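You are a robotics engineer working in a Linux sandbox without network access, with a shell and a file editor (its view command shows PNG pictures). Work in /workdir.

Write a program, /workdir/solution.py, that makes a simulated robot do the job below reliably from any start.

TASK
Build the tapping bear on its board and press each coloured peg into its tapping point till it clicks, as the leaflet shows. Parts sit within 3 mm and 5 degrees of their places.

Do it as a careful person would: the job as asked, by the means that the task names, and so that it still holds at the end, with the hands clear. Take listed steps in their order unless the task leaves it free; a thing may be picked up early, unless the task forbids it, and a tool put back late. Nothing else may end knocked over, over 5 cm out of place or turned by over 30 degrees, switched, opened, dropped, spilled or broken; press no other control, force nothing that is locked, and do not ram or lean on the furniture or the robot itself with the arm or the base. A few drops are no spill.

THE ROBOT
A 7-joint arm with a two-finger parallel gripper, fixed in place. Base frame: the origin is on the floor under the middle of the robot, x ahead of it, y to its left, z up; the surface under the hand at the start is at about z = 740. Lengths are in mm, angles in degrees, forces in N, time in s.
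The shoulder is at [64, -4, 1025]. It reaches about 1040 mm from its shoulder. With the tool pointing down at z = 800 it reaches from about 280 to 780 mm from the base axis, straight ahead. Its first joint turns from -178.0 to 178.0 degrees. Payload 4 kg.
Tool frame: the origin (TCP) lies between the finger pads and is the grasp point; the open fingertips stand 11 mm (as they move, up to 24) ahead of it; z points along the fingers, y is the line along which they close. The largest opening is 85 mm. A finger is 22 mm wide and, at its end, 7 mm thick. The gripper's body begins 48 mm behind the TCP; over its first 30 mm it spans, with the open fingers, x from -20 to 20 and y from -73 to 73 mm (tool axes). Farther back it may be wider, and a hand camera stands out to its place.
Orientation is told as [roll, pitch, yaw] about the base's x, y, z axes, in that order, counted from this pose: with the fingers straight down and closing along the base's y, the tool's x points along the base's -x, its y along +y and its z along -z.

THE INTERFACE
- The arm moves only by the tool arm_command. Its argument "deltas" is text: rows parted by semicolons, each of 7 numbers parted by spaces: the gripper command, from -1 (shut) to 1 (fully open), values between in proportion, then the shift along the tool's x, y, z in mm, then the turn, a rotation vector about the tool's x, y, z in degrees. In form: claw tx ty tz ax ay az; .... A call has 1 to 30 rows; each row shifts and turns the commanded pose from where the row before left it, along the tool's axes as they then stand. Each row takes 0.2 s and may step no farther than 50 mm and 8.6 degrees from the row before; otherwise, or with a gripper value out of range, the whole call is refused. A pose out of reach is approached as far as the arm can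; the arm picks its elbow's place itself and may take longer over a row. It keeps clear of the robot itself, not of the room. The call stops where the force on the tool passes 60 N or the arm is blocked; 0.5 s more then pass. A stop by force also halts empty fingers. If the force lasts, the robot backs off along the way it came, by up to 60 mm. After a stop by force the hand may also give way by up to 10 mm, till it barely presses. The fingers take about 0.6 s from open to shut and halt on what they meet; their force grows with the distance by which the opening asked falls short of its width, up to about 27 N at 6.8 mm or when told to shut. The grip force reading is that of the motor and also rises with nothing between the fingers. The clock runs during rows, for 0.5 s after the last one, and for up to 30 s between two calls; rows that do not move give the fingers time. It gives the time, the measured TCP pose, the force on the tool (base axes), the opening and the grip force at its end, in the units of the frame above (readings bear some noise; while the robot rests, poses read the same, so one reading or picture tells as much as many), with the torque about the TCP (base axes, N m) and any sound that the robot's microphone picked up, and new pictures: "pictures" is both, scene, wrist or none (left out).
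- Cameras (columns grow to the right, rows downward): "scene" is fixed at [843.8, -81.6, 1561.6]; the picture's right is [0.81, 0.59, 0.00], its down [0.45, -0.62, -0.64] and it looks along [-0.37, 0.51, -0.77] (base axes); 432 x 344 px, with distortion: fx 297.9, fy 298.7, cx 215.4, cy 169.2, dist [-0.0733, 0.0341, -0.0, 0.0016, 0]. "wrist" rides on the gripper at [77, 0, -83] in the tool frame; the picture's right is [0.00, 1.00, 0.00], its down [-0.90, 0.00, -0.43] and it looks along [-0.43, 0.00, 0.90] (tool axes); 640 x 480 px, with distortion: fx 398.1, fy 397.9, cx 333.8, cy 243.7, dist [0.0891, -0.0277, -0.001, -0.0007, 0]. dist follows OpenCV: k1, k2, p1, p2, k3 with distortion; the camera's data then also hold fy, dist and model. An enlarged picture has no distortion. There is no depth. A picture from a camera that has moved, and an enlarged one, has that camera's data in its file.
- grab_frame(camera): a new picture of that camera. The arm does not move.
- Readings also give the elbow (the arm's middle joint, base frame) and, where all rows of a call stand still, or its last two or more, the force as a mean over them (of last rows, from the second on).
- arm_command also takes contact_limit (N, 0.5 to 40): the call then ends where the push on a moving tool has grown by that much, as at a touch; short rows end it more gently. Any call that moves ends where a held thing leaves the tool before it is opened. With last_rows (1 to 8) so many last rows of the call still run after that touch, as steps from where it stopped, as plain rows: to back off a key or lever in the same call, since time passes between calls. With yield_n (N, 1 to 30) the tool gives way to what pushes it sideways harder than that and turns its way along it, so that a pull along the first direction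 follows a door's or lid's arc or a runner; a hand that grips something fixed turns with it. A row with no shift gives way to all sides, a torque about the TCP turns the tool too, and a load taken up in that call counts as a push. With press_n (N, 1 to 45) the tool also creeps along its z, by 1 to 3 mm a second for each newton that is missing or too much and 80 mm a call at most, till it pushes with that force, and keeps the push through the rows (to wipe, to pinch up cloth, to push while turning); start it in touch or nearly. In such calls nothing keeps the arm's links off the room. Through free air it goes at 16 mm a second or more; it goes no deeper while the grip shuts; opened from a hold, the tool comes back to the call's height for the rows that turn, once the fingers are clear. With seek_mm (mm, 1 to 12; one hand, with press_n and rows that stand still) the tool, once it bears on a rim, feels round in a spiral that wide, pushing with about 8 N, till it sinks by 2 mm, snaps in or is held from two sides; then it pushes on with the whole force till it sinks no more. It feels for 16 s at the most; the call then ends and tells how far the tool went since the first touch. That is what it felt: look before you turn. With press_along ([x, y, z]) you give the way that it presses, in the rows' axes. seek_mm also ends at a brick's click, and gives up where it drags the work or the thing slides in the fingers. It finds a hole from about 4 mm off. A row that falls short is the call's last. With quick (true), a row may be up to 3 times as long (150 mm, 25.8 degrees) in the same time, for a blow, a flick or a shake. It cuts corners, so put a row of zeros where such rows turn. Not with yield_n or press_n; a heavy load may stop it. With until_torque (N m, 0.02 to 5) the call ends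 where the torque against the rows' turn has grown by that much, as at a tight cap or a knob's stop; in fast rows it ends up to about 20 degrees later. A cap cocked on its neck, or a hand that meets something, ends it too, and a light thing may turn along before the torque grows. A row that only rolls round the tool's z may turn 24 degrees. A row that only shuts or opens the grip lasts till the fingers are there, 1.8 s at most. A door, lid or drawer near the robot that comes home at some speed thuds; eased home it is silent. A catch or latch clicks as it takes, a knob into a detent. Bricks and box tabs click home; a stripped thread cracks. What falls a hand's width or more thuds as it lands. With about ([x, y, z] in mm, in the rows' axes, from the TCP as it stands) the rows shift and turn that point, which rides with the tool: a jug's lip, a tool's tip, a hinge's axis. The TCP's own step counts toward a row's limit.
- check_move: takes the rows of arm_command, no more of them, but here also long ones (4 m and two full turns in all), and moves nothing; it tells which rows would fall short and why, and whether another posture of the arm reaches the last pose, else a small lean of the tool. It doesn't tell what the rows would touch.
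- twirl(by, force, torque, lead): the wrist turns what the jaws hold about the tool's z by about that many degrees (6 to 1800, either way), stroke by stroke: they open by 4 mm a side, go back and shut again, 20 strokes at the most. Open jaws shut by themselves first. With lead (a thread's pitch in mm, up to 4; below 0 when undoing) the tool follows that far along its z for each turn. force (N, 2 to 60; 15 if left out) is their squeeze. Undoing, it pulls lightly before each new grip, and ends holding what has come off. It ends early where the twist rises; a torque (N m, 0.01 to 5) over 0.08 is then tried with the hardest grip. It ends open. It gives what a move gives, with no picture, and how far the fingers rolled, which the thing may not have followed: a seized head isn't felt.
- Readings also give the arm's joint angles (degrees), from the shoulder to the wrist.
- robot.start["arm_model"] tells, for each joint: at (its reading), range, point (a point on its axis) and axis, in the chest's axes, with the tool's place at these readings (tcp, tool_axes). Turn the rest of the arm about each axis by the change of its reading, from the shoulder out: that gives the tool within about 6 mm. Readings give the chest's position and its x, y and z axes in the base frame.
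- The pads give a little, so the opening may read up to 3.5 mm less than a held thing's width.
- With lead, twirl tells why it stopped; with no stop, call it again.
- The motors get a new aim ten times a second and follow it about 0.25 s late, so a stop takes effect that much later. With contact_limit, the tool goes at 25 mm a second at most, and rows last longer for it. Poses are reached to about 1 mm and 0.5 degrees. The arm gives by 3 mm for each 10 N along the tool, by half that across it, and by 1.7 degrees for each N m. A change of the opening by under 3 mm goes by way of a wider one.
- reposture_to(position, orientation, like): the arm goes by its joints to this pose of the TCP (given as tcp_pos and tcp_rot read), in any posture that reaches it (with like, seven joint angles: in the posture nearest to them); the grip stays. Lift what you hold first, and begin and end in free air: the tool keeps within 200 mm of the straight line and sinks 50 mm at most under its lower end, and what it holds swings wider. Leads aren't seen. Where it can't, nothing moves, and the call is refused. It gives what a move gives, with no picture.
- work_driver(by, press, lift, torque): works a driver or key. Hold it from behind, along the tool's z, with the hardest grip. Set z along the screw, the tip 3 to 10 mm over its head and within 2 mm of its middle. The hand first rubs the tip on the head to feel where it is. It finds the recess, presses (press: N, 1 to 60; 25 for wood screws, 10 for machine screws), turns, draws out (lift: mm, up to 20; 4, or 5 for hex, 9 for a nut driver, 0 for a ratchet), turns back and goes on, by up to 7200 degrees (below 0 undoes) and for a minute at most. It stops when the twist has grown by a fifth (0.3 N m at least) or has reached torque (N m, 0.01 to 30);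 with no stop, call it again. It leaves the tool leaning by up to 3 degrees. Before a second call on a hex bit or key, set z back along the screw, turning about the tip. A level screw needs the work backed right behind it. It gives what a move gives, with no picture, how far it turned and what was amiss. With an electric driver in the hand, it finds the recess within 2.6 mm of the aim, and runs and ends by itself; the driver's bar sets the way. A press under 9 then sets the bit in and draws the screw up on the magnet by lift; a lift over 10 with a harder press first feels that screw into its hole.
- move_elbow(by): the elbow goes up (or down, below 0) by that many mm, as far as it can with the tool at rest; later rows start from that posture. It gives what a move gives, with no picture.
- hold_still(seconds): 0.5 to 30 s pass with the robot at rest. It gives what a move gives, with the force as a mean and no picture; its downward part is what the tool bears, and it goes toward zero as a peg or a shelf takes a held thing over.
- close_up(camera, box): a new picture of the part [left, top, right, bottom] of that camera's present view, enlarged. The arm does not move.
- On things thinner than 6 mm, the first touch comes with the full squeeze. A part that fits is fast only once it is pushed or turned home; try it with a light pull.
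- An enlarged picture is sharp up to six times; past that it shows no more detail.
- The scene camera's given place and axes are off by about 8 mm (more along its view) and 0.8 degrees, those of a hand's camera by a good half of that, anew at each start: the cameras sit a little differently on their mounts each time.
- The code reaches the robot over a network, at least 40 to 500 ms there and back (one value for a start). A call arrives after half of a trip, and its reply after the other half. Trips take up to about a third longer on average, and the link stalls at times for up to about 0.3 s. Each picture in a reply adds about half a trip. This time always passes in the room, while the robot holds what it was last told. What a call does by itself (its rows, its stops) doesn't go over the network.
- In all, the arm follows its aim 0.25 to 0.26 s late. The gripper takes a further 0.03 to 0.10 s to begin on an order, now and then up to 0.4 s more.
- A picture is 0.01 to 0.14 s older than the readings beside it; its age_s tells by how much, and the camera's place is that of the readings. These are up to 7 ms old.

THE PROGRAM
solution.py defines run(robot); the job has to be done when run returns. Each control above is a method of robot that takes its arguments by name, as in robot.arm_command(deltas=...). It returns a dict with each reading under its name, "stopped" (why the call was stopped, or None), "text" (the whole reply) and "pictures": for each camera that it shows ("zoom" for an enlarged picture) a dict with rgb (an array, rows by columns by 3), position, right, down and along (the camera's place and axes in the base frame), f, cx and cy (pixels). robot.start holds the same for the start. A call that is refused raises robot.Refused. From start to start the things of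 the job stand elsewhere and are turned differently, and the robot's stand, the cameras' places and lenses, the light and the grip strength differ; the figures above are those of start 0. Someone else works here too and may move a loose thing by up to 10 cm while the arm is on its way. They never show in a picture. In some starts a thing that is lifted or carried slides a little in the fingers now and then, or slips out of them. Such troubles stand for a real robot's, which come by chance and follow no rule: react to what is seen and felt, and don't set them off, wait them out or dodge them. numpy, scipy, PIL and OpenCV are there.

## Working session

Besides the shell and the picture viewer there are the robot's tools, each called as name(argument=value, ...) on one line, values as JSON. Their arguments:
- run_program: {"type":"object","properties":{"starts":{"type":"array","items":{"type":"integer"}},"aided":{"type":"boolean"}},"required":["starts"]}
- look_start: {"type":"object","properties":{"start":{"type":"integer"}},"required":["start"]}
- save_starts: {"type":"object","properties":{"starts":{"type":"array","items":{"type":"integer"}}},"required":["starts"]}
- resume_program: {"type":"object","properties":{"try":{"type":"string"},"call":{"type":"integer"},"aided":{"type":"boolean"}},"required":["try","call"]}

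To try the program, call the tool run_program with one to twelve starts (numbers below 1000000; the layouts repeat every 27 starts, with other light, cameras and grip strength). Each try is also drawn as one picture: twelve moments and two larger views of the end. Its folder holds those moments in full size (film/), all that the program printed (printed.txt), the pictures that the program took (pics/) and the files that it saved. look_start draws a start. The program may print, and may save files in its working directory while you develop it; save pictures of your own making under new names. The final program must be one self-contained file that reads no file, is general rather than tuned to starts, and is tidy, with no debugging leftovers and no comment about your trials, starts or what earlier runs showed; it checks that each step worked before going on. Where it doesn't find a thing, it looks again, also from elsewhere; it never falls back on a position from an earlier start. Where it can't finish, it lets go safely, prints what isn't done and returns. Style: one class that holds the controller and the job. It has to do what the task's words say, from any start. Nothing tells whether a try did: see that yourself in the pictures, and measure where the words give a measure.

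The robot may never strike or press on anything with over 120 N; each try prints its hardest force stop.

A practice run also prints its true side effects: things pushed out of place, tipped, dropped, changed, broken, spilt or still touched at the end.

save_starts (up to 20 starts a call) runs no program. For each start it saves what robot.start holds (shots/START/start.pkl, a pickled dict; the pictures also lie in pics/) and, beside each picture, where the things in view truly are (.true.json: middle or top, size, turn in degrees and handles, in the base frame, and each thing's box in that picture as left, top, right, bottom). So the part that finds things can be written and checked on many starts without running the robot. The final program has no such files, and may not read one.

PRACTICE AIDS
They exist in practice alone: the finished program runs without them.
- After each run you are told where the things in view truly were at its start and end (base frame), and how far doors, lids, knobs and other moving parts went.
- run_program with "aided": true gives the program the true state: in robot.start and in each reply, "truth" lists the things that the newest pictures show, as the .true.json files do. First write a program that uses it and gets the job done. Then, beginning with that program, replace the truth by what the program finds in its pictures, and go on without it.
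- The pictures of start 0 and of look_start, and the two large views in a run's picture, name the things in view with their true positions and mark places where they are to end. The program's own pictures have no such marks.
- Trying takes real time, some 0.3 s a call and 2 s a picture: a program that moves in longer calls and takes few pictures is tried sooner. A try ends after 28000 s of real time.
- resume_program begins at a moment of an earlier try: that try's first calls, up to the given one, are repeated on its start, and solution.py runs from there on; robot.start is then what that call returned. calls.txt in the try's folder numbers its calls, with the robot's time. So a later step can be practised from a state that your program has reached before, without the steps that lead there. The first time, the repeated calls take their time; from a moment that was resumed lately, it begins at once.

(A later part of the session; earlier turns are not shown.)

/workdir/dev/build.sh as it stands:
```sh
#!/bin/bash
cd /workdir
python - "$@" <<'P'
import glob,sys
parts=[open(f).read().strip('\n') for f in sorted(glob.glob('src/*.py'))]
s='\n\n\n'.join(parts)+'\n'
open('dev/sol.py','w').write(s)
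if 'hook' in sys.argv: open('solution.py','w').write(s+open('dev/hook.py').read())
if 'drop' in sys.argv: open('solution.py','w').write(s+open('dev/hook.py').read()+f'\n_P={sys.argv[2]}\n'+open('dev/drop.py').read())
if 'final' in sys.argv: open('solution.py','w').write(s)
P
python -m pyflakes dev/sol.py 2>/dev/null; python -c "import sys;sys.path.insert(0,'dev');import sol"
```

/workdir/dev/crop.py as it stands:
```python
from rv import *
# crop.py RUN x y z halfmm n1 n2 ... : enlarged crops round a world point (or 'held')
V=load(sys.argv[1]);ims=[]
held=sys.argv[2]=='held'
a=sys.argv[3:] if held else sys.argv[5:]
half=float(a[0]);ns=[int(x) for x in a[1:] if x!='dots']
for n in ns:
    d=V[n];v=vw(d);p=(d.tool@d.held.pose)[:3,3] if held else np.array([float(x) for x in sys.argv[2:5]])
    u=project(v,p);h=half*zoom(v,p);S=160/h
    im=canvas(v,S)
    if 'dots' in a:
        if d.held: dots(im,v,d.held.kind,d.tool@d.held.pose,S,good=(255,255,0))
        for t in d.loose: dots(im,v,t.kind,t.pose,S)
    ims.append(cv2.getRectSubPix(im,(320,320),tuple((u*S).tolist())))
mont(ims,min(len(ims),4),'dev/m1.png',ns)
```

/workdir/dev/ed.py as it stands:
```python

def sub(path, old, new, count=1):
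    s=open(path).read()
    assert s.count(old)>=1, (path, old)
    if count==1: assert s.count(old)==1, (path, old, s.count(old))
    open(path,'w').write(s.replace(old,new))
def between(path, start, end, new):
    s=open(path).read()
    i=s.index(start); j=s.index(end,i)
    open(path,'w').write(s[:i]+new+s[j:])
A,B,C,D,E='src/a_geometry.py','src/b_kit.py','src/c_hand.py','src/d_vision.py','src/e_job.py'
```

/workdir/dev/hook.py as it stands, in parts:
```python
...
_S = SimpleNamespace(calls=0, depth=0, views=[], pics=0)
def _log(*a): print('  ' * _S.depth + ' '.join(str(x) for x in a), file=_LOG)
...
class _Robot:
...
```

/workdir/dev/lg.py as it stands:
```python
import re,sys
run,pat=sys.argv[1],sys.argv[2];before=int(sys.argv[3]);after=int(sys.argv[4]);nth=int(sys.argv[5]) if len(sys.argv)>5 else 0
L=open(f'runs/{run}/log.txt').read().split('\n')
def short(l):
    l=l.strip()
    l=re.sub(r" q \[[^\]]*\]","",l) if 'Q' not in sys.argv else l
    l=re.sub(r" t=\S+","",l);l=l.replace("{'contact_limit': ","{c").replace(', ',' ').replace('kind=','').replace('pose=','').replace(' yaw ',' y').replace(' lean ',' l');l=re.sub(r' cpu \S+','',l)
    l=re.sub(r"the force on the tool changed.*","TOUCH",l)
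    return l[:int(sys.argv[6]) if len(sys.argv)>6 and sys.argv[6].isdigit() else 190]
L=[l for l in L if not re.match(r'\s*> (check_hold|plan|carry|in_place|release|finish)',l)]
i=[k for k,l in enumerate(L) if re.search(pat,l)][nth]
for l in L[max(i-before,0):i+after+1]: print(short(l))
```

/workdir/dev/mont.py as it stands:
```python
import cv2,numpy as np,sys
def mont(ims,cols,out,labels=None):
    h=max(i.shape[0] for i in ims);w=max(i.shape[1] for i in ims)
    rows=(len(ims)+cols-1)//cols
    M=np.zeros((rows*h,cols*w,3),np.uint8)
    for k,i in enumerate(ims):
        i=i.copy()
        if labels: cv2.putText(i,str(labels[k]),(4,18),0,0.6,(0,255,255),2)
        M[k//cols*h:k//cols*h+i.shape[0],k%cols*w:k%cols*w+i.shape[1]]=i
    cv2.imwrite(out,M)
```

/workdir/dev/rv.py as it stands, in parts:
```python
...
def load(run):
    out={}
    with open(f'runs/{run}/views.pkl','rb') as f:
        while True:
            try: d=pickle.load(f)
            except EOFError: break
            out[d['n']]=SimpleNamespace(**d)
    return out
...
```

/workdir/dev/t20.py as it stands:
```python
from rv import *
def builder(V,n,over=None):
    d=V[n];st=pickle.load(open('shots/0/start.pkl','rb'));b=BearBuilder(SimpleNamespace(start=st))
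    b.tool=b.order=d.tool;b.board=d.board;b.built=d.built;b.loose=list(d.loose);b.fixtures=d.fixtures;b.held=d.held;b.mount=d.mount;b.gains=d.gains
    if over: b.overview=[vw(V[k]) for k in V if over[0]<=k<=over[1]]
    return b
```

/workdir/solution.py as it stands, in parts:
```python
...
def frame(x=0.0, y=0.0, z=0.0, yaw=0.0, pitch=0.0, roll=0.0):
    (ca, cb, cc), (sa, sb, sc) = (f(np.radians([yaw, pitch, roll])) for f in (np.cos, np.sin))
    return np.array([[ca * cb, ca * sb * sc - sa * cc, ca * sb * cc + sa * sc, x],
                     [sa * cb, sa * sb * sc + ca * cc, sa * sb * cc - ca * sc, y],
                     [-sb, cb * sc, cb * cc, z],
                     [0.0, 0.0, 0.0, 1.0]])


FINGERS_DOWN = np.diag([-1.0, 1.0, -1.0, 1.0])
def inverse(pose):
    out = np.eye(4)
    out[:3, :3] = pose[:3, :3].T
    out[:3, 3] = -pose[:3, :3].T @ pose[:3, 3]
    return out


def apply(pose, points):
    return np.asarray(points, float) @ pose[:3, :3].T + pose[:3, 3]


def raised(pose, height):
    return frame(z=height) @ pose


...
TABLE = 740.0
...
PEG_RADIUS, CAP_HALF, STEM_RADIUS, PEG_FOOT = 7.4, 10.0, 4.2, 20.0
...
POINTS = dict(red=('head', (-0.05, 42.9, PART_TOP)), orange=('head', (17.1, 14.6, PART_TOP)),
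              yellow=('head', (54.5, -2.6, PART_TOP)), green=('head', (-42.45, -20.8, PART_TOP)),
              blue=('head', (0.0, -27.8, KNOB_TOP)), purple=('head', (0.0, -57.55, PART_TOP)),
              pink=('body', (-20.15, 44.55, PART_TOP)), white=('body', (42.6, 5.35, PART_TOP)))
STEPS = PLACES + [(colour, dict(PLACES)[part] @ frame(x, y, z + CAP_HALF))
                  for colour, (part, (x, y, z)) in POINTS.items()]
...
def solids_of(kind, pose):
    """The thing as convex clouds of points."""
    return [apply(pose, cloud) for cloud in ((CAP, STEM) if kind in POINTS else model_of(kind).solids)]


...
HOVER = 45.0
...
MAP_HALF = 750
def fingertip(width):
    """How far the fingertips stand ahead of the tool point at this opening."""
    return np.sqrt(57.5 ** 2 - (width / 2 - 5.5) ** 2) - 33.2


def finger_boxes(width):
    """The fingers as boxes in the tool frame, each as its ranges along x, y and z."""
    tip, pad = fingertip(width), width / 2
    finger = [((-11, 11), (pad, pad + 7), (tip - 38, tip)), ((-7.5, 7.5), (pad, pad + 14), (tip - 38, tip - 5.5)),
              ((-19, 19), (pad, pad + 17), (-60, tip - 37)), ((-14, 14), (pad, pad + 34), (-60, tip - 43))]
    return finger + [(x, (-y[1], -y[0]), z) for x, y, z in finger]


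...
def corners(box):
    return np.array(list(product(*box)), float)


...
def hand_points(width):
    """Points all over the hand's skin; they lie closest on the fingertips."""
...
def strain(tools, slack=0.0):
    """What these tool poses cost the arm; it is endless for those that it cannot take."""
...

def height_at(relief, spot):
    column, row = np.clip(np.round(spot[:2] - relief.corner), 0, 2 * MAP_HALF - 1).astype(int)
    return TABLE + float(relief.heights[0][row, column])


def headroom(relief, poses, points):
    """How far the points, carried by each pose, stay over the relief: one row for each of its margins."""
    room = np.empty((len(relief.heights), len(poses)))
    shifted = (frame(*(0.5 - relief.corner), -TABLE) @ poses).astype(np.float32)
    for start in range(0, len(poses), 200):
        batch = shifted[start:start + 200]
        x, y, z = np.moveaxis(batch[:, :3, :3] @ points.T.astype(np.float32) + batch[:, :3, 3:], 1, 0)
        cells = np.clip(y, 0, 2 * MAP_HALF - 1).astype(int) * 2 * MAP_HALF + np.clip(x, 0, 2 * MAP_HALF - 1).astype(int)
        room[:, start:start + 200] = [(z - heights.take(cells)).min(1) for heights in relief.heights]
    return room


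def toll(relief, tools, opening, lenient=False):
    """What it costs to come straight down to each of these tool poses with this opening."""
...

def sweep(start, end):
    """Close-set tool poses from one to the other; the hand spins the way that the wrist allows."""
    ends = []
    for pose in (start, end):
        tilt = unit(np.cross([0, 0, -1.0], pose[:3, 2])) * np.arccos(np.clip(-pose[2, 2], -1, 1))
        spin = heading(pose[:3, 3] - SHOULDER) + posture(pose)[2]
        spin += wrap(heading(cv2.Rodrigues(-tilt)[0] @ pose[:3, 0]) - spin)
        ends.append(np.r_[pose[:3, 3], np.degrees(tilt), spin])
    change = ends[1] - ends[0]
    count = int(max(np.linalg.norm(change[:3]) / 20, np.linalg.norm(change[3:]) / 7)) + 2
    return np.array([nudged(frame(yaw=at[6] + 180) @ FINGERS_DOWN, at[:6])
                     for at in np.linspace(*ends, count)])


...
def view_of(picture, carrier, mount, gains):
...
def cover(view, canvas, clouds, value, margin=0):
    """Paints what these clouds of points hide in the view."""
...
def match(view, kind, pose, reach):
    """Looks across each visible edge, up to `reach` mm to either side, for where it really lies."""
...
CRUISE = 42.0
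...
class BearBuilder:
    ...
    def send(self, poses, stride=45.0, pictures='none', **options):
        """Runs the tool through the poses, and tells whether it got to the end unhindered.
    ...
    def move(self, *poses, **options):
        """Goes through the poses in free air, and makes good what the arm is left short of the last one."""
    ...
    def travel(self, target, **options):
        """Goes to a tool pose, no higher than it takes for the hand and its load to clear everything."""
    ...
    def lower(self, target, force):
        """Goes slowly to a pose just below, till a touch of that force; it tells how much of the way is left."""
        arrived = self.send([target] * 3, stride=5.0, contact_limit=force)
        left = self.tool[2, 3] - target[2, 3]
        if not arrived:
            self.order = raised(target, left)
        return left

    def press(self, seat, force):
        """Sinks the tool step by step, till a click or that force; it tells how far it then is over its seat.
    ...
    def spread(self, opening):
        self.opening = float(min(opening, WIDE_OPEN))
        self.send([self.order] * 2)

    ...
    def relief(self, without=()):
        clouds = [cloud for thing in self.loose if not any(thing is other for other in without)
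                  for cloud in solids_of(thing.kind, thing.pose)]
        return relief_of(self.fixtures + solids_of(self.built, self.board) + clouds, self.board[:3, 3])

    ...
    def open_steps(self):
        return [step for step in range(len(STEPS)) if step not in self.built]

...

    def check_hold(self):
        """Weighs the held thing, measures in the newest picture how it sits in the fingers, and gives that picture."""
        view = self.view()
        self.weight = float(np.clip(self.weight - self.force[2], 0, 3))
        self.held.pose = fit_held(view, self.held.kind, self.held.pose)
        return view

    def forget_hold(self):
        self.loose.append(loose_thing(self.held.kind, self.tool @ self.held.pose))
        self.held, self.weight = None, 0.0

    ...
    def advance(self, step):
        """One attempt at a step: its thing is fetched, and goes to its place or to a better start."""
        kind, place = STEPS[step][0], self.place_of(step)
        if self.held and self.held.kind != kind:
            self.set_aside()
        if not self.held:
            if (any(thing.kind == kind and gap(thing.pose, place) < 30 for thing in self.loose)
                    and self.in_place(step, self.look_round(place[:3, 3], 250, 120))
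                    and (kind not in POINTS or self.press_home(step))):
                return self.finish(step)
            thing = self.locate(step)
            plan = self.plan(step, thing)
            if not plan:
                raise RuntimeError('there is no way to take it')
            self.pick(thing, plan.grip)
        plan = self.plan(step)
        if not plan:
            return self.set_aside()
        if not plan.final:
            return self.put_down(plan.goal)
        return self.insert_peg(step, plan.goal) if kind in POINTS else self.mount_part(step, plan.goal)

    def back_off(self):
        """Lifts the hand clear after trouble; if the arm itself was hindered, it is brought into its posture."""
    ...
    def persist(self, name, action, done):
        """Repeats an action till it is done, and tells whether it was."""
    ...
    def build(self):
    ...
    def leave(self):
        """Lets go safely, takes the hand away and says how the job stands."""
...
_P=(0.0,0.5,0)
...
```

```bash
cd /workdir; grep -h "^ *DROP" runs/019*/log.txt; python dev/lg.py 019_start126 "DROP yellow" 0 22; python dev/lg.py 019_start129 "DROP green" 0 22
```

```text
      DROP red [235.38  29.71  62.4 ]
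      DROP yellow [74.01 40.79 63.5 ]
      DROP purple [ 61.83 -58.8   62.8 ]
      DROP pink [ -2.08 -19.48  66.2 ]
      DROP orange [17.82 88.12 68.1 ]
      DROP green [ 86.64 -63.06  60.39]
      DROP orange [ 189.78 -100.4    60.8 ]
      DROP yellow [166.87  14.92  60.7 ]
      DROP blue [127.1  -6.1  67.3]
      DROP purple [157.34   2.56  63.39]
      DROP white [123.44 -53.07  63.4 ]
DROP yellow [74.01 40.79 63.5 ]
# 200 arm 2  [517.1 334.8 825.1] [0.0 -0.1 -128.2] F [-0.03 -0.26 0.12] w 22.8
# 201 arm 4  [517.2 334.9 825.1] [0.0 -0.1 -128.2] F [0.07 0.01 0.17] w 22.8
! fit_in RuntimeError('DROPPED')
! insert_peg RuntimeError('DROPPED')
! advance RuntimeError('DROPPED')
> back_off
# 202 arm 4  [517.1 335.5 850.1] [0.0 -0.1 -128.2] F [0.9 -0.1 -0.2] w 0.1
> advance 8
> locate 8
# 203 arm 11  [443.1 382.8 829.6] [-0.2 30.2 -176.7] F [0.22 0.24 0.19] w 85.6
# 204 arm 6  [512.3 274.6 839.7] [-0.1 15.0 -170.7] F [-0.09 0.37 -0.3] w 85.6
# 205 arm 6  [483.6 282.3 845.0] [0.0 10.1 -146.2] F [-0.29 0.32 0.22] w 85.6
# 206 arm 4  [452.3 314.9 844.8] [0.0 10.1 -141.3] F [-0.21 0.07 0.11] w 85.6
< locate {yellow [489.0 329.1 761.4 y-168.9 l90.0] share=1.00 support=0.92 merit=0.83}
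! advance RuntimeError('there is no way to take it')
> back_off
# 207 arm 2  [452.1 314.5 850.1] [0.0 10.1 -141.4] F [0.3 0.8 -0.2] w 85.6
> advance 8
> locate 8
# 208 arm 4  [396.7 335.7 844.0] [0.0 10.0 -135.0] F [-0.26 0.15 -0.13] w 85.6
# 209 arm 6  [484.9 247.0 846.7] [0.0 10.0 -149.6] F [0.36 -0.35 -0.23] w 85.6
< locate {yellow [489.2 329.4 761.4 y-168.5 l90.0] share=1.00 support=0.80 merit=0.76}
DROP green [ 86.64 -63.06  60.39]
# 200 arm 2  [497.8 359.8 822.9] [0.1 7.2 -82.5] F [-0.15 -0.09 -0.09] w 23.2
# 201 arm 4  [497.7 359.8 822.9] [0.1 7.2 -82.5] F [-0.21 -0.1 0.1] w 23.2
! fit_in RuntimeError('DROPPED')
! insert_peg RuntimeError('DROPPED')
! advance RuntimeError('DROPPED')
> back_off
# 202 arm 4  [497.9 360.6 851.2] [0.1 7.2 -82.5] F [0.9 0.2 0.0] w 0.0
> advance 9
> locate 9
# 203 arm 15  [494.7 298.8 841.1] [0.0 14.9 -167.4] F [0.24 -0.38 0.2] w 85.1
# 204 arm 6  [412.9 407.4 832.5] [0.1 25.0 -173.3] F [-0.2 0.1 0.05] w 85.1
< locate {green [489.0 381.6 761.4 y149.4 l90.0] share=1.00 support=0.86 merit=0.80}
! advance RuntimeError('there is no way to take it')
> back_off
# 205 arm 3  [414.4 406.8 849.7] [0.1 25.0 -173.3] F [-0.2 0.5 -0.6] w 85.1
> advance 9
> locate 9
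# 206 arm 9  [399.7 385.5 845.1] [-0.2 10.2 -131.4] F [0.26 0.28 -0.19] w 85.1
# 207 arm 6  [487.3 297.9 846.0] [-0.1 10.2 -145.5] F [0.2 -0.28 -0.12] w 85.1
< locate {green [489.4 381.8 761.4 y148.9 l90.0] share=1.00 support=0.85 merit=0.78}
! advance RuntimeError('there is no way to take it')
> back_off
```

```bash
cd /workdir; python dev/crop.py 019_start126 489 329 761 70 203 204 205 206 && cp dev/m1.png dev/m2.png; python dev/crop.py 019_start129 489 381 761 70 203 204 206 207; python -c "
import cv2,numpy as np
a=cv2.imread('dev/m2.png');b=cv2.imread('dev/m1.png');cv2.imwrite('dev/m1.png',np.vstack([a,b]))"
```

```text
(no output)
```

View /workdir/dev/m1.png

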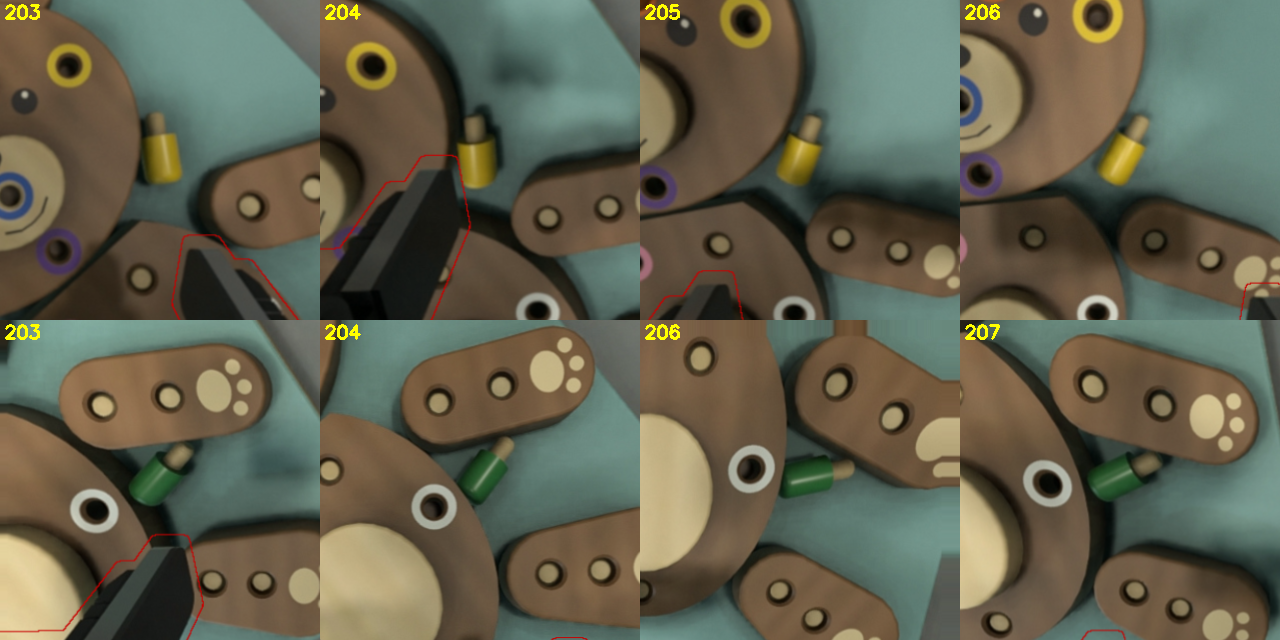

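```bash
cd /workdir; cp -r src src_v3; cat dev/t22.py; cat dev/off.py | head -30; sed -n 1,5p runs/019_start126/calls.txt | cut -c1-200; grep -n "^20[2-5]" runs/019_start126/calls.txt | cut -c1-160
```

```text
from t14 import *
rng=np.random.default_rng(0);tot=0;bad=[];badl=0
for s in (3,9,14,20,25):
    b=setup_truth(s);b.loose=[t for t in b.loose if t.kind in POINTS or t.kind=='block'];b.built=tuple(range(6));rel=b.relief()
    n=0
    while n<120:
        x,y=rng.uniform(-250,380),rng.uniform(-200,150)
        P=b.board@frame(x,y,7.4,rng.uniform(0,360),90)
        pts=np.vstack([CAP,STEM]);fl=height_at(rel,P[:3,3]);P=raised(P,fl-740)
        room=headroom(rel,raised(P,.1)[None],pts)[:,0]
        if room[0]<0 or room[3]>0: continue
        n+=1;G=grips_of('red',P)
        c=min(toll(rel,g.tool[None],g.width+9)[0] for g in G)
        if c==np.inf:
            c2=min(toll(rel,g.tool[None],g.width+5,True)[0] for g in G)
            bad.append((s,round(x),round(y),round(fl-740),round(heading((inverse(b.board)@P)[:,2])),c2<np.inf));badl+=c2==np.inf
    tot+=n
print(len(bad),badl,'of',tot,'near obstacles; on table',sum(q[3]==0 for q in bad),sum(q[3]==0 and not q[5] for q in bad));print([q[:5] for q in bad if not q[5]][:25])
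import pickle,sys,time,glob
sys.path.insert(0,'/workdir/dev')
from sol import *
from mont import mont
np.set_printoptions(precision=2,suppress=True,linewidth=170)
def toolof(r): return frame(*r['tcp_pos'],*r['tcp_rot'][::-1])@FINGERS_DOWN
def mk(r,mount=np.eye(4),gains=1.0,cam='wrist'):
    v=view_of(r['pictures'][cam],mount,gains)
    cover(v,v.free,[apply(toolof(r),corners(b)) for b in finger_boxes(r['grip_width'])],0,4)
    return v
def draw(v,items,im=None,S=1):
    if im is None:
        im=np.ascontiguousarray(v.rgb[:,:,::-1].astype(np.uint8)); im[v.free==0]//=2; im[v.free==0,2]+=40
        im=cv2.resize(im,None,fx=S,fy=S)
    for k,p in items:
        pts,_,_=edges_of(v,k,p)
        for u in project(v,apply(p,pts)):
            u=(u+.5)*S-.5
            if 0<=u[0]<im.shape[1]-1 and 0<=u[1]<im.shape[0]-1: im[int(round(u[1])),int(round(u[0]))]=(0,255,255)
    return im
def truths(log):
    T={}
    for n,r in log:
        for t in (r['truth']['things'] if isinstance(r['truth'],dict) else r['truth']):
            T[(t['name'],tuple(t['centre']))]=t
    return list(T.values())
def setup(log):
    vs=[mk(r) for n,r in log if n=='board']
    b=[t for t in truths(log) if t['name']=='bear board'][0]
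    f=max([fit(vs[:1],(),p,ANYHOW,reaches=(14,10,6,3,2)) for p in spot_parts(vs[0],())],key=lambda f:f.support*f.share)
1 1.4 s arm_command
2 9.3 s reposture_to
3 9.4 s grab_frame
4 12.3 s arm_command
5 14.9 s arm_command
202:202 452.9 s arm_command
203:203 455.8 s arm_command
204:204 457.8 s arm_command
205:205 465.4 s arm_command
```

```bash
cd /workdir; python - <<'P'
exec(open('dev/ed.py').read())
between(C,'def height_at(','def headroom(','''def height_at(relief, spots, margin=0):
    cells = np.clip(np.round(spots[..., :2] - relief.corner), 0, 2 * MAP_HALF - 1).astype(int)
    return relief.heights[margin][cells[..., 1], cells[..., 0]].astype(float) + TABLE


''')
sub(C,'def sweep(start, end):','''def way_to_draw(peg, relief):
    """For a peg that is hemmed in: the tool poses between which the shut fingertips roll it into the open."""
    skin = np.vstack(solids_of(peg.kind, peg.pose))

    def crowding(yaw):
        spots = skin + apply(frame(yaw=yaw), [(run, 0, 0) for run in range(3, 19, 3)])[:, None]
        return sum(weight * (height_at(relief, spots, margin) > skin[:, 2] + 1).mean()
                   for margin, weight in enumerate((120, 40, 20, 20)))

    options = []
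    for yaw in sorted(range(0, 360, 15), key=crowding)[:6]:
        middle = frame(*peg.pose[:2, 3], skin[:, 2].max() - PEG_RADIUS, yaw)
        for behind in (5, 9, 13, 18):
            starts = np.array([middle @ frame(pitch=pitch, roll=roll) @ frame(11 - behind, aside, 0, spin)
                               @ frame(z=PEG_RADIUS + fingertip(0)) @ FINGERS_DOWN
                               for pitch, roll, aside, spin in product(*[(0, 9, -9, 18, -18)] * 2, (0, 4, -4), (0, 180))])
            stroke = apply(frame(yaw=yaw), [2 * behind - 2, 0, 0])
            costs = np.max([toll(relief, frame(*share * stroke) @ starts, 0.0) for share in (0, 0.5, 1)], 0)
            start = starts[costs.argmin()]
            options.append((costs.min() + crowding(yaw) - 0.6 * behind, start, frame(*stroke) @ start))
    cost, *ends = min(options, key=lambda option: option[0])
    return ends if cost < np.inf else None


def sweep(start, end):''')
sub(E,'''    def check_hold(self):''','''    def draw_out(self, thing):
        """Bears lightly on a peg that leaves the fingers no room, and rolls it away from what hems it in."""
        way = thing.kind in POINTS and way_to_draw(thing, self.relief(without=[thing]))
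        if not way:
            raise RuntimeError('there is no way to take it')
        start, end = way
        self.opening = 0.0
        self.travel(raised(start, 20))
        self.lower(raised(start, 5), 3.0)
        self.press(start, 1.0)
        self.send([end @ inverse(start) @ self.order] * 2, stride=2.5, press_n=3.0)
        self.order = self.tool
        self.move(raised(self.order, HOVER), stride=10.0)

    def check_hold(self):''')
sub(E,'''            if not plan:
                raise RuntimeError('there is no way to take it')
            self.pick''','''            if not plan:
                return self.draw_out(thing)
            self.pick''')
P
cat > dev/resume.py <<'P'

def run(robot):
    name, n, over = _P
    V = {}
    with open(f'/workdir/runs/{name}/views.pkl', 'rb') as f:
        while True:
            try: d = _pickle.load(f)
            except EOFError: break
            V[d['n']] = SimpleNamespace(**d)
    d = V[n]
    b = BearBuilder(_Robot(robot)); _S.calls = n
    b.board, b.built, b.loose, b.fixtures, b.held, b.mount, b.gains = d.board, d.built, list(d.loose), d.fixtures, d.held, d.mount, d.gains
    def vw(d):
        pic = dict(d.pic); pic['rgb'] = cv2.imdecode(pic['rgb'], 1)
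        v = view_of(pic, d.tool, d.mount, d.gains)
        cover(v, v.free, [apply(d.tool, corners(x)) for x in finger_boxes(d.width)], 0, 4)
        return v
    b.overview = [vw(V[k]) for k in sorted(V)[7:17]]
    step = b.open_steps()[0]
    try:
        for step in range(step, step + over):
            b.persist(STEPS[step][0], lambda: b.advance(step), lambda: b.open_steps()[:1] != [step])
    except BaseException:
        _log(_tb.format_exc()); print(_tb.format_exc()[-600:])
    b.leave()
    _log('END', b.built, 'cpu', _time.process_time())
P
python - <<'P'
s=open('/workdir/dev/build.sh').read()
s=s.replace("if 'final'","if 'resume' in sys.argv: open('solution.py','w').write(s+open('dev/hook.py').read()+f'\\n_P={sys.argv[2]}\\n'+open('dev/resume.py').read())\nif 'final'")
open('/workdir/dev/build.sh','w').write(s)
P
dev/build.sh resume "('019_start126',204,1)"
cat > dev/t27.py <<'P'
from t20 import *
for run,n in (('019_start126',208),('019_start129',206)):
    V=load(run);b=builder(V,n);th=[t for t in b.loose if t.kind==STEPS[b.open_steps()[0]][0]][0]
    t=time.time();w=way_to_draw(th,b.relief(without=[th]));print(time.time()-t)
    I=inverse(b.board);print('peg',(I@th.pose)[:3,3],(I@th.pose)[:3,2])
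    for p in w: print(apply(I@p,[0,0,fingertip(0)]),(I@p)[:3,0],(I@p)[:3,2])
P
python dev/t27.py
```

```text
0.9842965602874756
peg [58.7  16.21 21.4 ] [-0.55 -0.84  0.  ]
[54.26 10.78 29.8 ] [ 0.95  0.27 -0.16] [-0.15 -0.04 -0.99]
[86.95 20.1  29.8 ] [ 0.95  0.27 -0.16] [-0.15 -0.04 -0.99]
0.8776862621307373
peg [ 65.9  -54.49  21.4 ] [-0.97 -0.25  0.  ]
[ 63.61 -50.57  30.51] [-0.67  0.67  0.31] [-0.33  0.1  -0.94]
[ 87.68 -74.58  30.51] [-0.67  0.67  0.31] [-0.33  0.1  -0.94]
```

resume_program(try="019_start126", call=204, aided=true)

```text
start 126: the program ran to its end; ended at 493 s after 19 calls; force stops 0; side effects: none; picture: runs/020_start126/film.png
truly, at the start (base frame, mm): bear board middle [437.0, 360.0, 754.0], turned -46.0 degrees; bear body middle [682.0, 287.0, 754.0], turned -38.0 degrees; bear head middle [360.0, 654.0, 754.0], turned -42.0 degrees; bear arm middle [740.0, 142.0, 748.0], turned -135.0 degrees; bear arm middle [238.0, 567.0, 748.0], turned 108.0 degrees; bear leg middle [198.0, 427.0, 748.0], turned -151.0 degrees; bear leg middle [126.0, 500.0, 748.0], turned -74.0 degrees; red peg middle [676.0, 88.0, 755.0], turned -127.0 degrees; orange peg middle [623.0, 47.0, 755.0], turned 102.0 degrees; yellow peg middle [463.0, 153.0, 755.0], turned 47.0 degrees; green peg middle [573.0, 174.0, 755.0], turned 55.0 degrees; blue peg middle [640.0, -53.0, 755.0], turned 155.0 degrees; purple peg middle [364.0, 169.0, 755.0], turned -169.0 degrees; pink peg middle [450.0, 107.0, 755.0], turned -156.0 degrees; white peg middle [651.0, 171.0, 755.0], turned -103.0 degrees; peg block middle [534.0, 103.0, 748.0], turned -45.0 degrees
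truly, at the end (base frame, mm): bear board middle [437.0, 360.0, 754.0], turned -46.0 degrees; bear body middle [396.0, 320.0, 768.0], turned -46.0 degrees; bear head middle [490.0, 411.0, 768.0], turned -46.0 degrees; bear arm middle [479.0, 273.0, 762.0], turned -71.0 degrees; bear arm middle [351.0, 405.0, 762.0], turned 159.0 degrees; bear leg middle [409.0, 222.0, 762.0], turned -81.0 degrees; bear leg middle [298.0, 337.0, 762.0], turned 168.0 degrees; red peg middle [592.0, 234.0, 748.0], turned -176.0 degrees; orange peg middle [512.0, 408.0, 776.0], turned 146.0 degrees; yellow peg middle [526.0, 371.0, 775.0], turned 105.0 degrees; green peg middle [573.0, 174.0, 755.0], turned 55.0 degrees; blue peg middle [640.0, -53.0, 755.0], turned 155.0 degrees; purple peg middle [364.0, 169.0, 755.0], turned -169.0 degrees; pink peg middle [450.0, 107.0, 755.0], turned -156.0 degrees; white peg middle [651.0, 171.0, 755.0], turned -103.0 degrees; leaflet middle [685.0, 612.0, 873.0], turned -45.0 degrees
Not done: green peg, blue peg, purple peg, pink peg, white peg
```

```bash
cd /workdir; python dev/lg.py 020_start126 "advance" 0 45 0 170
```

```text
> advance 8
> locate 8
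# 205 arm 3  [514.1 276.8 840.2] [0.1 15.1 -170.6] F [-0.3 -0.18 0.19] w 85.2
# 206 arm 6  [444.2 384.3 830.9] [-0.2 30.2 -176.5] F [-0.07 0.24 0.09] w 85.2
< locate {yellow [516.9 333.4 774.0 y0.0 l0.0] share=1.00 support=0.94 merit=0.90}
< plan {grip={yellow tool=[516.9 333.4 795.3 y30.0 l180.0] [0.0 0.0 21.3 y-180.0 l180.0] width=14.80 lean=0.00 cost=0.04 opening=23.80} goal=[526.3 371.1 780.0 y-120.9 l0
> pick {yellow [516.9 333.4 774.0 y0.0 l0.0] share=1.00 support=0.94 merit=0.90} {yellow tool=[516.9 333.4 795.3 y30.0 l180.0] [0.0 0.0 21.3 y-180.0 l180.0] width=14.80 l
# 207 arm 8  [518.8 335.9 841.6] [-0.1 0.2 -150.1] F [0.1 0.13 0.31] w 23.4
= refind {yellow [516.5 333.0 774.0 y0.0 l0.0] share=1.00 support=0.95}
# 208 arm 10 {c4.0} [516.7 333.6 803.5] [-0.1 0.2 -150.1] F [-0.33 -0.08 -0.24] w 23.4
# 209 arm 4 {c4.0} [516.8 332.9 795.3] [-0.1 0.2 -150.1] F [-0.09 -0.07 -0.21] w 23.4
# 210 arm 2  [516.8 333.2 795.7] [0.2 -0.2 -150.1] F [-0.14 0.18 0.39] w 14.7
# 211 arm 5  [517.8 333.0 820.4] [0.2 -0.2 -150.1] F [0.29 -0.26 -0.11] w 14.7
held [-0.25  0.   21.3 ] [-0.1 -0.2 -0.1]
< plan {grip={yellow tool=[516.9 333.4 795.3 y30.0 l180.0] [-0.3 0.0 21.3 y179.9 l179.8] width=14.80 lean=0.00 cost=0.04 opening=23.80} goal=[526.3 371.1 780.0 y-120.9 l0
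> insert_peg 8 [526.3 371.1 780.0 y-120.9 l0.0]
> fit_in [526.3 371.1 780.0 y-120.9 l0.0] 10.00 fn
> aim [526.3 371.1 780.0 y-120.9 l0.0] 27.00
# 212 arm 9  [526.9 371.7 829.2] [-0.3 0.2 -121.0] F [0.04 0.2 -0.07] w 14.7
held [-0.25  0.   21.3 ] [-0.1 -0.2 -0.1]
< carry view212
< aim [526.0 370.4 801.4 y58.9 l179.8]
aimed (0.83 0.91 [-0.47 -0.8   0.08])
# 213 arm 6 {c4.0} [525.8 370.6 812.5] [-0.3 0.2 -121.0] F [0.13 -0.11 0.03] w 14.7
> press [526.0 370.4 801.4 y58.9 l179.8] 20.00
# 214 arm 3  [525.8 370.7 810.8] [-0.3 0.2 -121.0] F [-0.02 -0.04 0.18] w 14.7
# 215 arm 3  [526.2 371.0 808.0] [-0.3 0.2 -121.0] F [-0.93 -0.43 2.42] w 14.7
# 216 arm 3  [526.2 370.5 806.6] [-0.3 0.4 -121.0] F [-0.59 -0.13 4.19] w 14.7
# 217 arm 3  [525.9 370.1 805.5] [0.0 0.7 -121.0] F [1.23 1.77 6.18] w 14.7
# 218 arm 3  [525.6 370.2 802.7] [0.0 0.6 -121.0] F [0.73 1.11 6.41] w 14.7
# 219 arm 3  [525.7 370.7 801.1] [0.0 0.1 -121.0] F [1.77 1.22 7.45] w 14.7 ['heard: snap'] snap
< press -0.28
# 220 arm 3  [525.7 370.7 801.1] [0.0 0.1 -121.1] F [0.0 -0.02 0.47] w 14.7
# 221 arm 2  [525.7 370.7 801.1] [0.0 0.1 -121.1] F [0.2 0.13 -0.14] w 22.8
# 222 arm 7  [525.2 369.9 846.4] [0.0 0.1 -121.1] F [0.16 -0.07 -0.21] w 22.8
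> leave
# 223 arm 7  [525.4 369.0 988.9] [0.0 0.1 -121.0] F [-0.4 0.8 -0.3] w 22.8
END (0 1 2 3 4 5 6 7 8)
```

```bash
cd /workdir; cat > dev/camp.py <<'P'

_aim = BearBuilder.aim
def _drop(self, goal, height):
    if not hasattr(_S, 'rng'): _S.rng = np.random.default_rng(int(abs(self.mount[:3, 3] @ [1e5, 1e3, 1e4])) + _P[2]); _S.did = []
    step = self.open_steps()[0]
    if _S.did.count(step) < _P[step >= 6] and step not in _S.done:
        _S.did.append(step)
        tool = raised(goal, height) @ inverse(self.held.pose)
        for _ in range(50):
            spot = apply(self.board, [_S.rng.uniform(-115, 115), _S.rng.uniform(-110, 110), 0])
            pose = frame(*(spot - goal[:3, 3])[:2]) @ tool
            if np.isfinite(strain(raised(pose, 20))): break
        points = np.vstack([hand_points(round(self.width)), *solids_of(self.held.kind, self.held.pose)])
        lift = max(12 - headroom(self.relief(), pose[None], points)[-1][0], TABLE + CRUISE - apply(pose, points)[:, 2].min(), 0)
        self.travel(raised(pose, lift))
        _log('DROP', self.held.kind, apply(inverse(self.board), (self.tool @ self.held.pose)[:3, 3]))
        self.forget_hold(); self.spread(self.width + 8); self.send([self.order] * 4); self.opening = 0.0
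        _S.tries = 0
        raise RuntimeError('DROPPED')
    return _aim(self, goal, height)
BearBuilder.aim = _drop
_S.done = set()
def run(robot):
    b = BearBuilder(_Robot(robot))
    try:
        b.persist('first look', b.prepare, lambda: bool(b.overview))
        for step in range(14):
            _S.tries = 0
            while b.open_steps() and b.open_steps()[0] <= step and _S.tries < 12:
                _S.tries += 1
                try: b.advance(b.open_steps()[0])
                except (RuntimeError, b.robot.Refused) as e:
                    if 'DROPPED' not in str(e): _log('TROUBLE', STEPS[step][0], e)
                    b.back_off()
            if step not in b.built:
                print('GAVE UP', STEPS[step][0]); _log('GAVEUP', STEPS[step][0])
                if step < 6: break
                b.persist('letting go', b.set_aside, lambda: not b.held)
                b.built += (step,)
    except BaseException:
        _log(_tb.format_exc()); print(_tb.format_exc()[-600:])
    b.leave()
    _log('END', b.built, 'cpu', _time.process_time())
P
python - <<'P'
s=open('/workdir/dev/build.sh').read()
s=s.replace("if 'final'","if 'camp' in sys.argv: open('solution.py','w').write(s+open('dev/hook.py').read()+f'\\n_P={sys.argv[2]}\\n'+open('dev/camp.py').read())\nif 'final'")
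open('/workdir/dev/build.sh','w').write(s)
P
cat > dev/cs.py <<'P'
# campaign summary: one line per drop
import re,sys,glob
for d in sorted(g for a in sys.argv[1:] for g in glob.glob(f'runs/{a}*')):
    print(d[5:]);cur=None;n=0
    def flush():
        if cur and (len(cur)>4 or any(x[0] in 'DTG' for x in cur[1:]) or 'all' in sys.argv): print('  ',' '.join(cur)[:330])
    tot=0
    for l in open(d+'/log.txt'):
        s=l.strip()
        m=re.match(r'# (\d+)',s)
        if m: n=int(m[1])
        if s.startswith('DROP'): flush();tot+=1;cur=[f'#{n} '+s.split()[1]]
        elif cur is None: continue
        elif s.startswith('< locate'):
            m=re.search(r'pose=\[(\S+) (\S+) (\S+) yaw \S+ lean (\S+)\].*merit=([\d.]+)',s);cur.append(f'(z{float(m[3])-740:.0f} l{float(m[4]):.0f} m{m[5][1:]})')
        elif s.startswith('> draw_out'): cur.append(f'DRAW#{n}')
        elif s.startswith('> survey'): cur.append('survey')
        elif s.startswith('> put_down'): cur.append('put')
        elif s.startswith('TROUBLE'): cur.append(f'T#{n}:'+s.split(None,2)[2][:24].replace(' ','_'))
        elif s.startswith('GAVEUP'): cur.append('GAVEUP')
    flush();print('  drops',tot)
P
dev/build.sh camp "(0,2,0)"
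```

```text
(no output)
```

run_program(starts=[131,132,133], aided=true)

```text
start 131: the program ran to its end; ended at 3490 s after 971 calls; force stops 0; side effects: peg eye under on the floor; picture: runs/021_start131/film.png
truly, at the start (base frame, mm): bear board middle [540.0, 373.0, 754.0], turned -42.0 degrees; bear body middle [828.0, 275.0, 754.0], turned -160.0 degrees; bear head middle [405.0, 612.0, 754.0], turned -53.0 degrees; bear arm middle [747.0, 40.0, 748.0], turned -172.0 degrees; bear arm middle [287.0, 533.0, 748.0], turned 145.0 degrees; bear leg middle [275.0, 422.0, 748.0], turned -163.0 degrees; bear leg middle [198.0, 490.0, 748.0], turned -110.0 degrees; red peg middle [608.0, 17.0, 755.0], turned 109.0 degrees; orange peg middle [663.0, -16.0, 755.0], turned 45.0 degrees; yellow peg middle [452.0, 183.0, 755.0], turned 132.0 degrees; green peg middle [511.0, 102.0, 755.0], turned 15.0 degrees; blue peg middle [732.0, 191.0, 755.0], turned 155.0 degrees; purple peg middle [803.0, 156.0, 755.0], turned 123.0 degrees; pink peg middle [489.0, 148.0, 755.0], turned 154.0 degrees; white peg middle [716.0, 137.0, 755.0], turned -14.0 degrees; peg block middle [605.0, 103.0, 748.0], turned -45.0 degrees
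truly, at the end (base frame, mm): bear board middle [540.0, 373.0, 754.0], turned -42.0 degrees; bear body middle [502.0, 331.0, 768.0], turned -42.0 degrees; bear head middle [590.0, 428.0, 768.0], turned -42.0 degrees; bear arm middle [588.0, 288.0, 762.0], turned -67.0 degrees; bear arm middle [452.0, 412.0, 762.0], turned 163.0 degrees; bear leg middle [521.0, 234.0, 762.0], turned -77.0 degrees; bear leg middle [404.0, 341.0, 762.0], turned 173.0 degrees; red peg middle [618.0, 459.0, 775.0], turned -65.0 degrees; orange peg middle [612.0, 427.0, 775.0], turned 95.0 degrees; yellow peg middle [628.0, 389.0, 775.0], turned 76.0 degrees; green peg middle [242.0, 71.0, 8.0], turned -73.0 degrees; blue peg middle [571.0, 407.0, 787.0], turned 167.0 degrees; purple peg middle [552.0, 385.0, 775.0], turned -67.0 degrees; pink peg middle [517.0, 377.0, 775.0], turned -159.0 degrees; white peg middle [716.0, 137.0, 755.0], turned -14.0 degrees; thumb nut middle [120.0, 874.0, 746.0], turned 135.0 degrees
GAVE UP green
GAVE UP white
The bear is built and all its pegs are home.

start 132: the program ran to its end; ended at 2254 s after 741 calls; force stops 0; side effects: none; picture: runs/021_start132/film.png
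truly, at the start (base frame, mm): bear board middle [421.0, 479.0, 754.0], turned -46.0 degrees; bear body middle [671.0, 393.0, 754.0], turned -48.0 degrees; bear head middle [290.0, 702.0, 754.0], turned -50.0 degrees; bear arm middle [610.0, 244.0, 748.0], turned 126.0 degrees; bear arm middle [216.0, 595.0, 748.0], turned 137.0 degrees; bear leg middle [173.0, 521.0, 748.0], turned -142.0 degrees; bear leg middle [100.0, 581.0, 748.0], turned -42.0 degrees; red peg middle [575.0, 58.0, 755.0], turned 74.0 degrees; orange peg middle [539.0, 291.0, 755.0], turned -175.0 degrees; yellow peg middle [478.0, 131.0, 755.0], turned 31.0 degrees; green peg middle [760.0, 357.0, 755.0], turned 102.0 degrees; blue peg middle [689.0, 196.0, 755.0], turned 31.0 degrees; purple peg middle [263.0, 360.0, 755.0], turned -140.0 degrees; pink peg middle [352.0, 281.0, 755.0], turned -115.0 degrees; white peg middle [640.0, 179.0, 755.0], turned -40.0 degrees; peg block middle [499.0, 209.0, 748.0], turned -45.0 degrees
truly, at the end (base frame, mm): bear board middle [421.0, 479.0, 754.0], turned -46.0 degrees; bear body middle [381.0, 439.0, 768.0], turned -46.0 degrees; bear head middle [474.0, 530.0, 768.0], turned -46.0 degrees; bear arm middle [464.0, 392.0, 762.0], turned -71.0 degrees; bear arm middle [335.0, 524.0, 762.0], turned 159.0 degrees; bear leg middle [393.0, 341.0, 762.0], turned -80.0 degrees; bear leg middle [283.0, 457.0, 762.0], turned 169.0 degrees; red peg middle [505.0, 560.0, 775.0], turned 63.0 degrees; orange peg middle [497.0, 528.0, 775.0], turned -5.0 degrees; yellow peg middle [510.0, 490.0, 775.0], turned 159.0 degrees; green peg middle [430.0, 546.0, 775.0], turned -95.0 degrees; blue peg middle [454.0, 511.0, 787.0], turned 165.0 degrees; purple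 peg middle [433.0, 491.0, 775.0], turned 165.0 degrees; pink peg middle [398.0, 484.0, 775.0], turned 55.0 degrees; white peg middle [413.0, 412.0, 776.0], turned -153.0 degrees; peg block middle [499.0, 209.0, 748.0], turned -45.0 degrees
The bear is built and all its pegs are home.

start 133: the program ran to its end; ended at 1643 s after 575 calls; force stops 0; side effects: none; picture: runs/021_start133/film.png
truly, at the start (base frame, mm): bear board middle [520.0, 190.0, 754.0], turned -90.0 degrees; bear body middle [688.0, -75.0, 754.0], turned 71.0 degrees; bear head middle [647.0, 438.0, 754.0], turned -95.0 degrees; bear arm middle [512.0, -125.0, 748.0], turned 173.0 degrees; bear arm middle [492.0, 475.0, 748.0], turned 82.0 degrees; bear leg middle [386.0, 411.0, 748.0], turned -172.0 degrees; bear leg middle [390.0, 527.0, 748.0], turned 123.0 degrees; red peg middle [330.0, 124.0, 755.0], turned -153.0 degrees; orange peg middle [330.0, -20.0, 755.0], turned 113.0 degrees; yellow peg middle [482.0, -54.0, 755.0], turned 133.0 degrees; green peg middle [502.0, -19.0, 755.0], turned -2.0 degrees; blue peg middle [542.0, 18.0, 755.0], turned 116.0 degrees; purple peg middle [706.0, 187.0, 755.0], turned -66.0 degrees; pink peg middle [370.0, -154.0, 755.0], turned 105.0 degrees; white peg middle [526.0, -62.0, 755.0], turned 99.0 degrees; peg block middle [400.0, -55.0, 748.0], turned -90.0 degrees
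truly, at the end (base frame, mm): bear board middle [520.0, 190.0, 754.0], turned -90.0 degrees; bear body middle [463.0, 190.0, 768.0], turned -90.0 degrees; bear head middle [594.0, 190.0, 768.0], turned -90.0 degrees; bear arm middle [490.0, 98.0, 762.0], turned -115.0 degrees; bear arm middle [490.0, 282.0, 762.0], turned 115.0 degrees; bear leg middle [404.0, 110.0, 762.0], turned -125.0 degrees; bear leg middle [404.0, 270.0, 762.0], turned 125.0 degrees; red peg middle [637.0, 190.0, 775.0], turned -157.0 degrees; orange peg middle [609.0, 173.0, 776.0], turned 75.0 degrees; yellow peg middle [592.0, 136.0, 776.0], turned 168.0 degrees; green peg middle [574.0, 232.0, 775.0], turned 118.0 degrees; blue peg middle [567.0, 190.0, 788.0], turned 58.0 degrees; purple peg middle [537.0, 190.0, 775.0], turned -118.0 degrees; pink peg middle [507.0, 210.0, 776.0], turned -43.0 degrees; white peg middle [468.0, 148.0, 776.0], turned 131.0 degrees; peg block middle [400.0, -55.0, 748.0], turned -90.0 degrees
The bear is built and all its pegs are home.
```

```bash
cd /workdir; python dev/cs.py 021
```

```text
021_start131
   #136 red survey (z7 l90 m.83) put (z7 l90 m.85) put (z20 l0 m.89)
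   #267 yellow (z21 l90 m.80) put (z7 l90 m.86) put (z20 l0 m.93)
   #306 yellow survey (z7 l90 m.78) DRAW#328 (z7 l90 m.85) DRAW#339 (z7 l90 m.77) put (z7 l90 m.85) put (z20 l0 m.92) survey survey T#419:the_green_is_not_to_be_s survey survey T#441:the_green_is_not_to_be_s survey survey T#462:the_green_is_not_to_be_s survey survey T#483:the_green_is_not_to_be_s survey survey T#504:the_green_is_no
   #704 purple (z37 l90 m.68) put (z7 l90 m.83) put (z20 l0 m.86)
   #794 pink (z62 l0 m.90) T#843:the_white_is_not_to_be_s (z7 l90 m.54) T#853:the_fingers_missed_the_w (z7 l90 m.54) T#867:the_fingers_missed_the_w (z7 l90 m.54) T#881:the_fingers_missed_the_w (z7 l90 m.54) T#891:the_fingers_missed_the_w (z7 l90 m.55) T#901:the_fingers_missed_the_w (z7 l90 m.55) T#915:the_fingers_missed_the_w (z7 l
  drops 12
021_start132
   #168 red (z21 l90 m.79) put (z7 l90 m.77) put (z20 l0 m.89) (z20 l0 m.89)
   #227 orange (z21 l90 m.76) DRAW#232 (z21 l90 m.73) DRAW#240 (z21 l90 m.75) DRAW#248 (z21 l90 m.82) DRAW#256 (z21 l90 m.82) put (z7 l90 m.83) put (z20 l0 m.88)
   #330 yellow (z37 l90 m.82) put (z7 l90 m.84) put (z20 l0 m.94)
   #369 yellow (z21 l90 m.83) put (z20 l0 m.94) (z20 l0 m.81)
   #429 green (z37 l90 m.72) put (z7 l90 m.83) put (z20 l0 m.86) (z20 l0 m.89)
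   #498 blue (z21 l90 m.83) put (z7 l90 m.85) put (z20 l0 m.90) (z20 l0 m.87)
   #630 pink (z21 l90 m.78) put (z7 l90 m.86) put (z20 l0 m.92) (z20 l0 m.72)
  drops 16
021_start133
   #242 yellow (z21 l90 m.81) put (z7 l90 m.85) put (z20 l0 m.95) (z20 l0 m.90)
   #453 pink (z21 l90 m.82) put (z7 l90 m.84) put (z20 l0 m.93) (z20 l0 m.84)
   #515 white (z21 l90 m.72) put (z7 l90 m.78) put (z20 l0 m.82)
  drops 16
```

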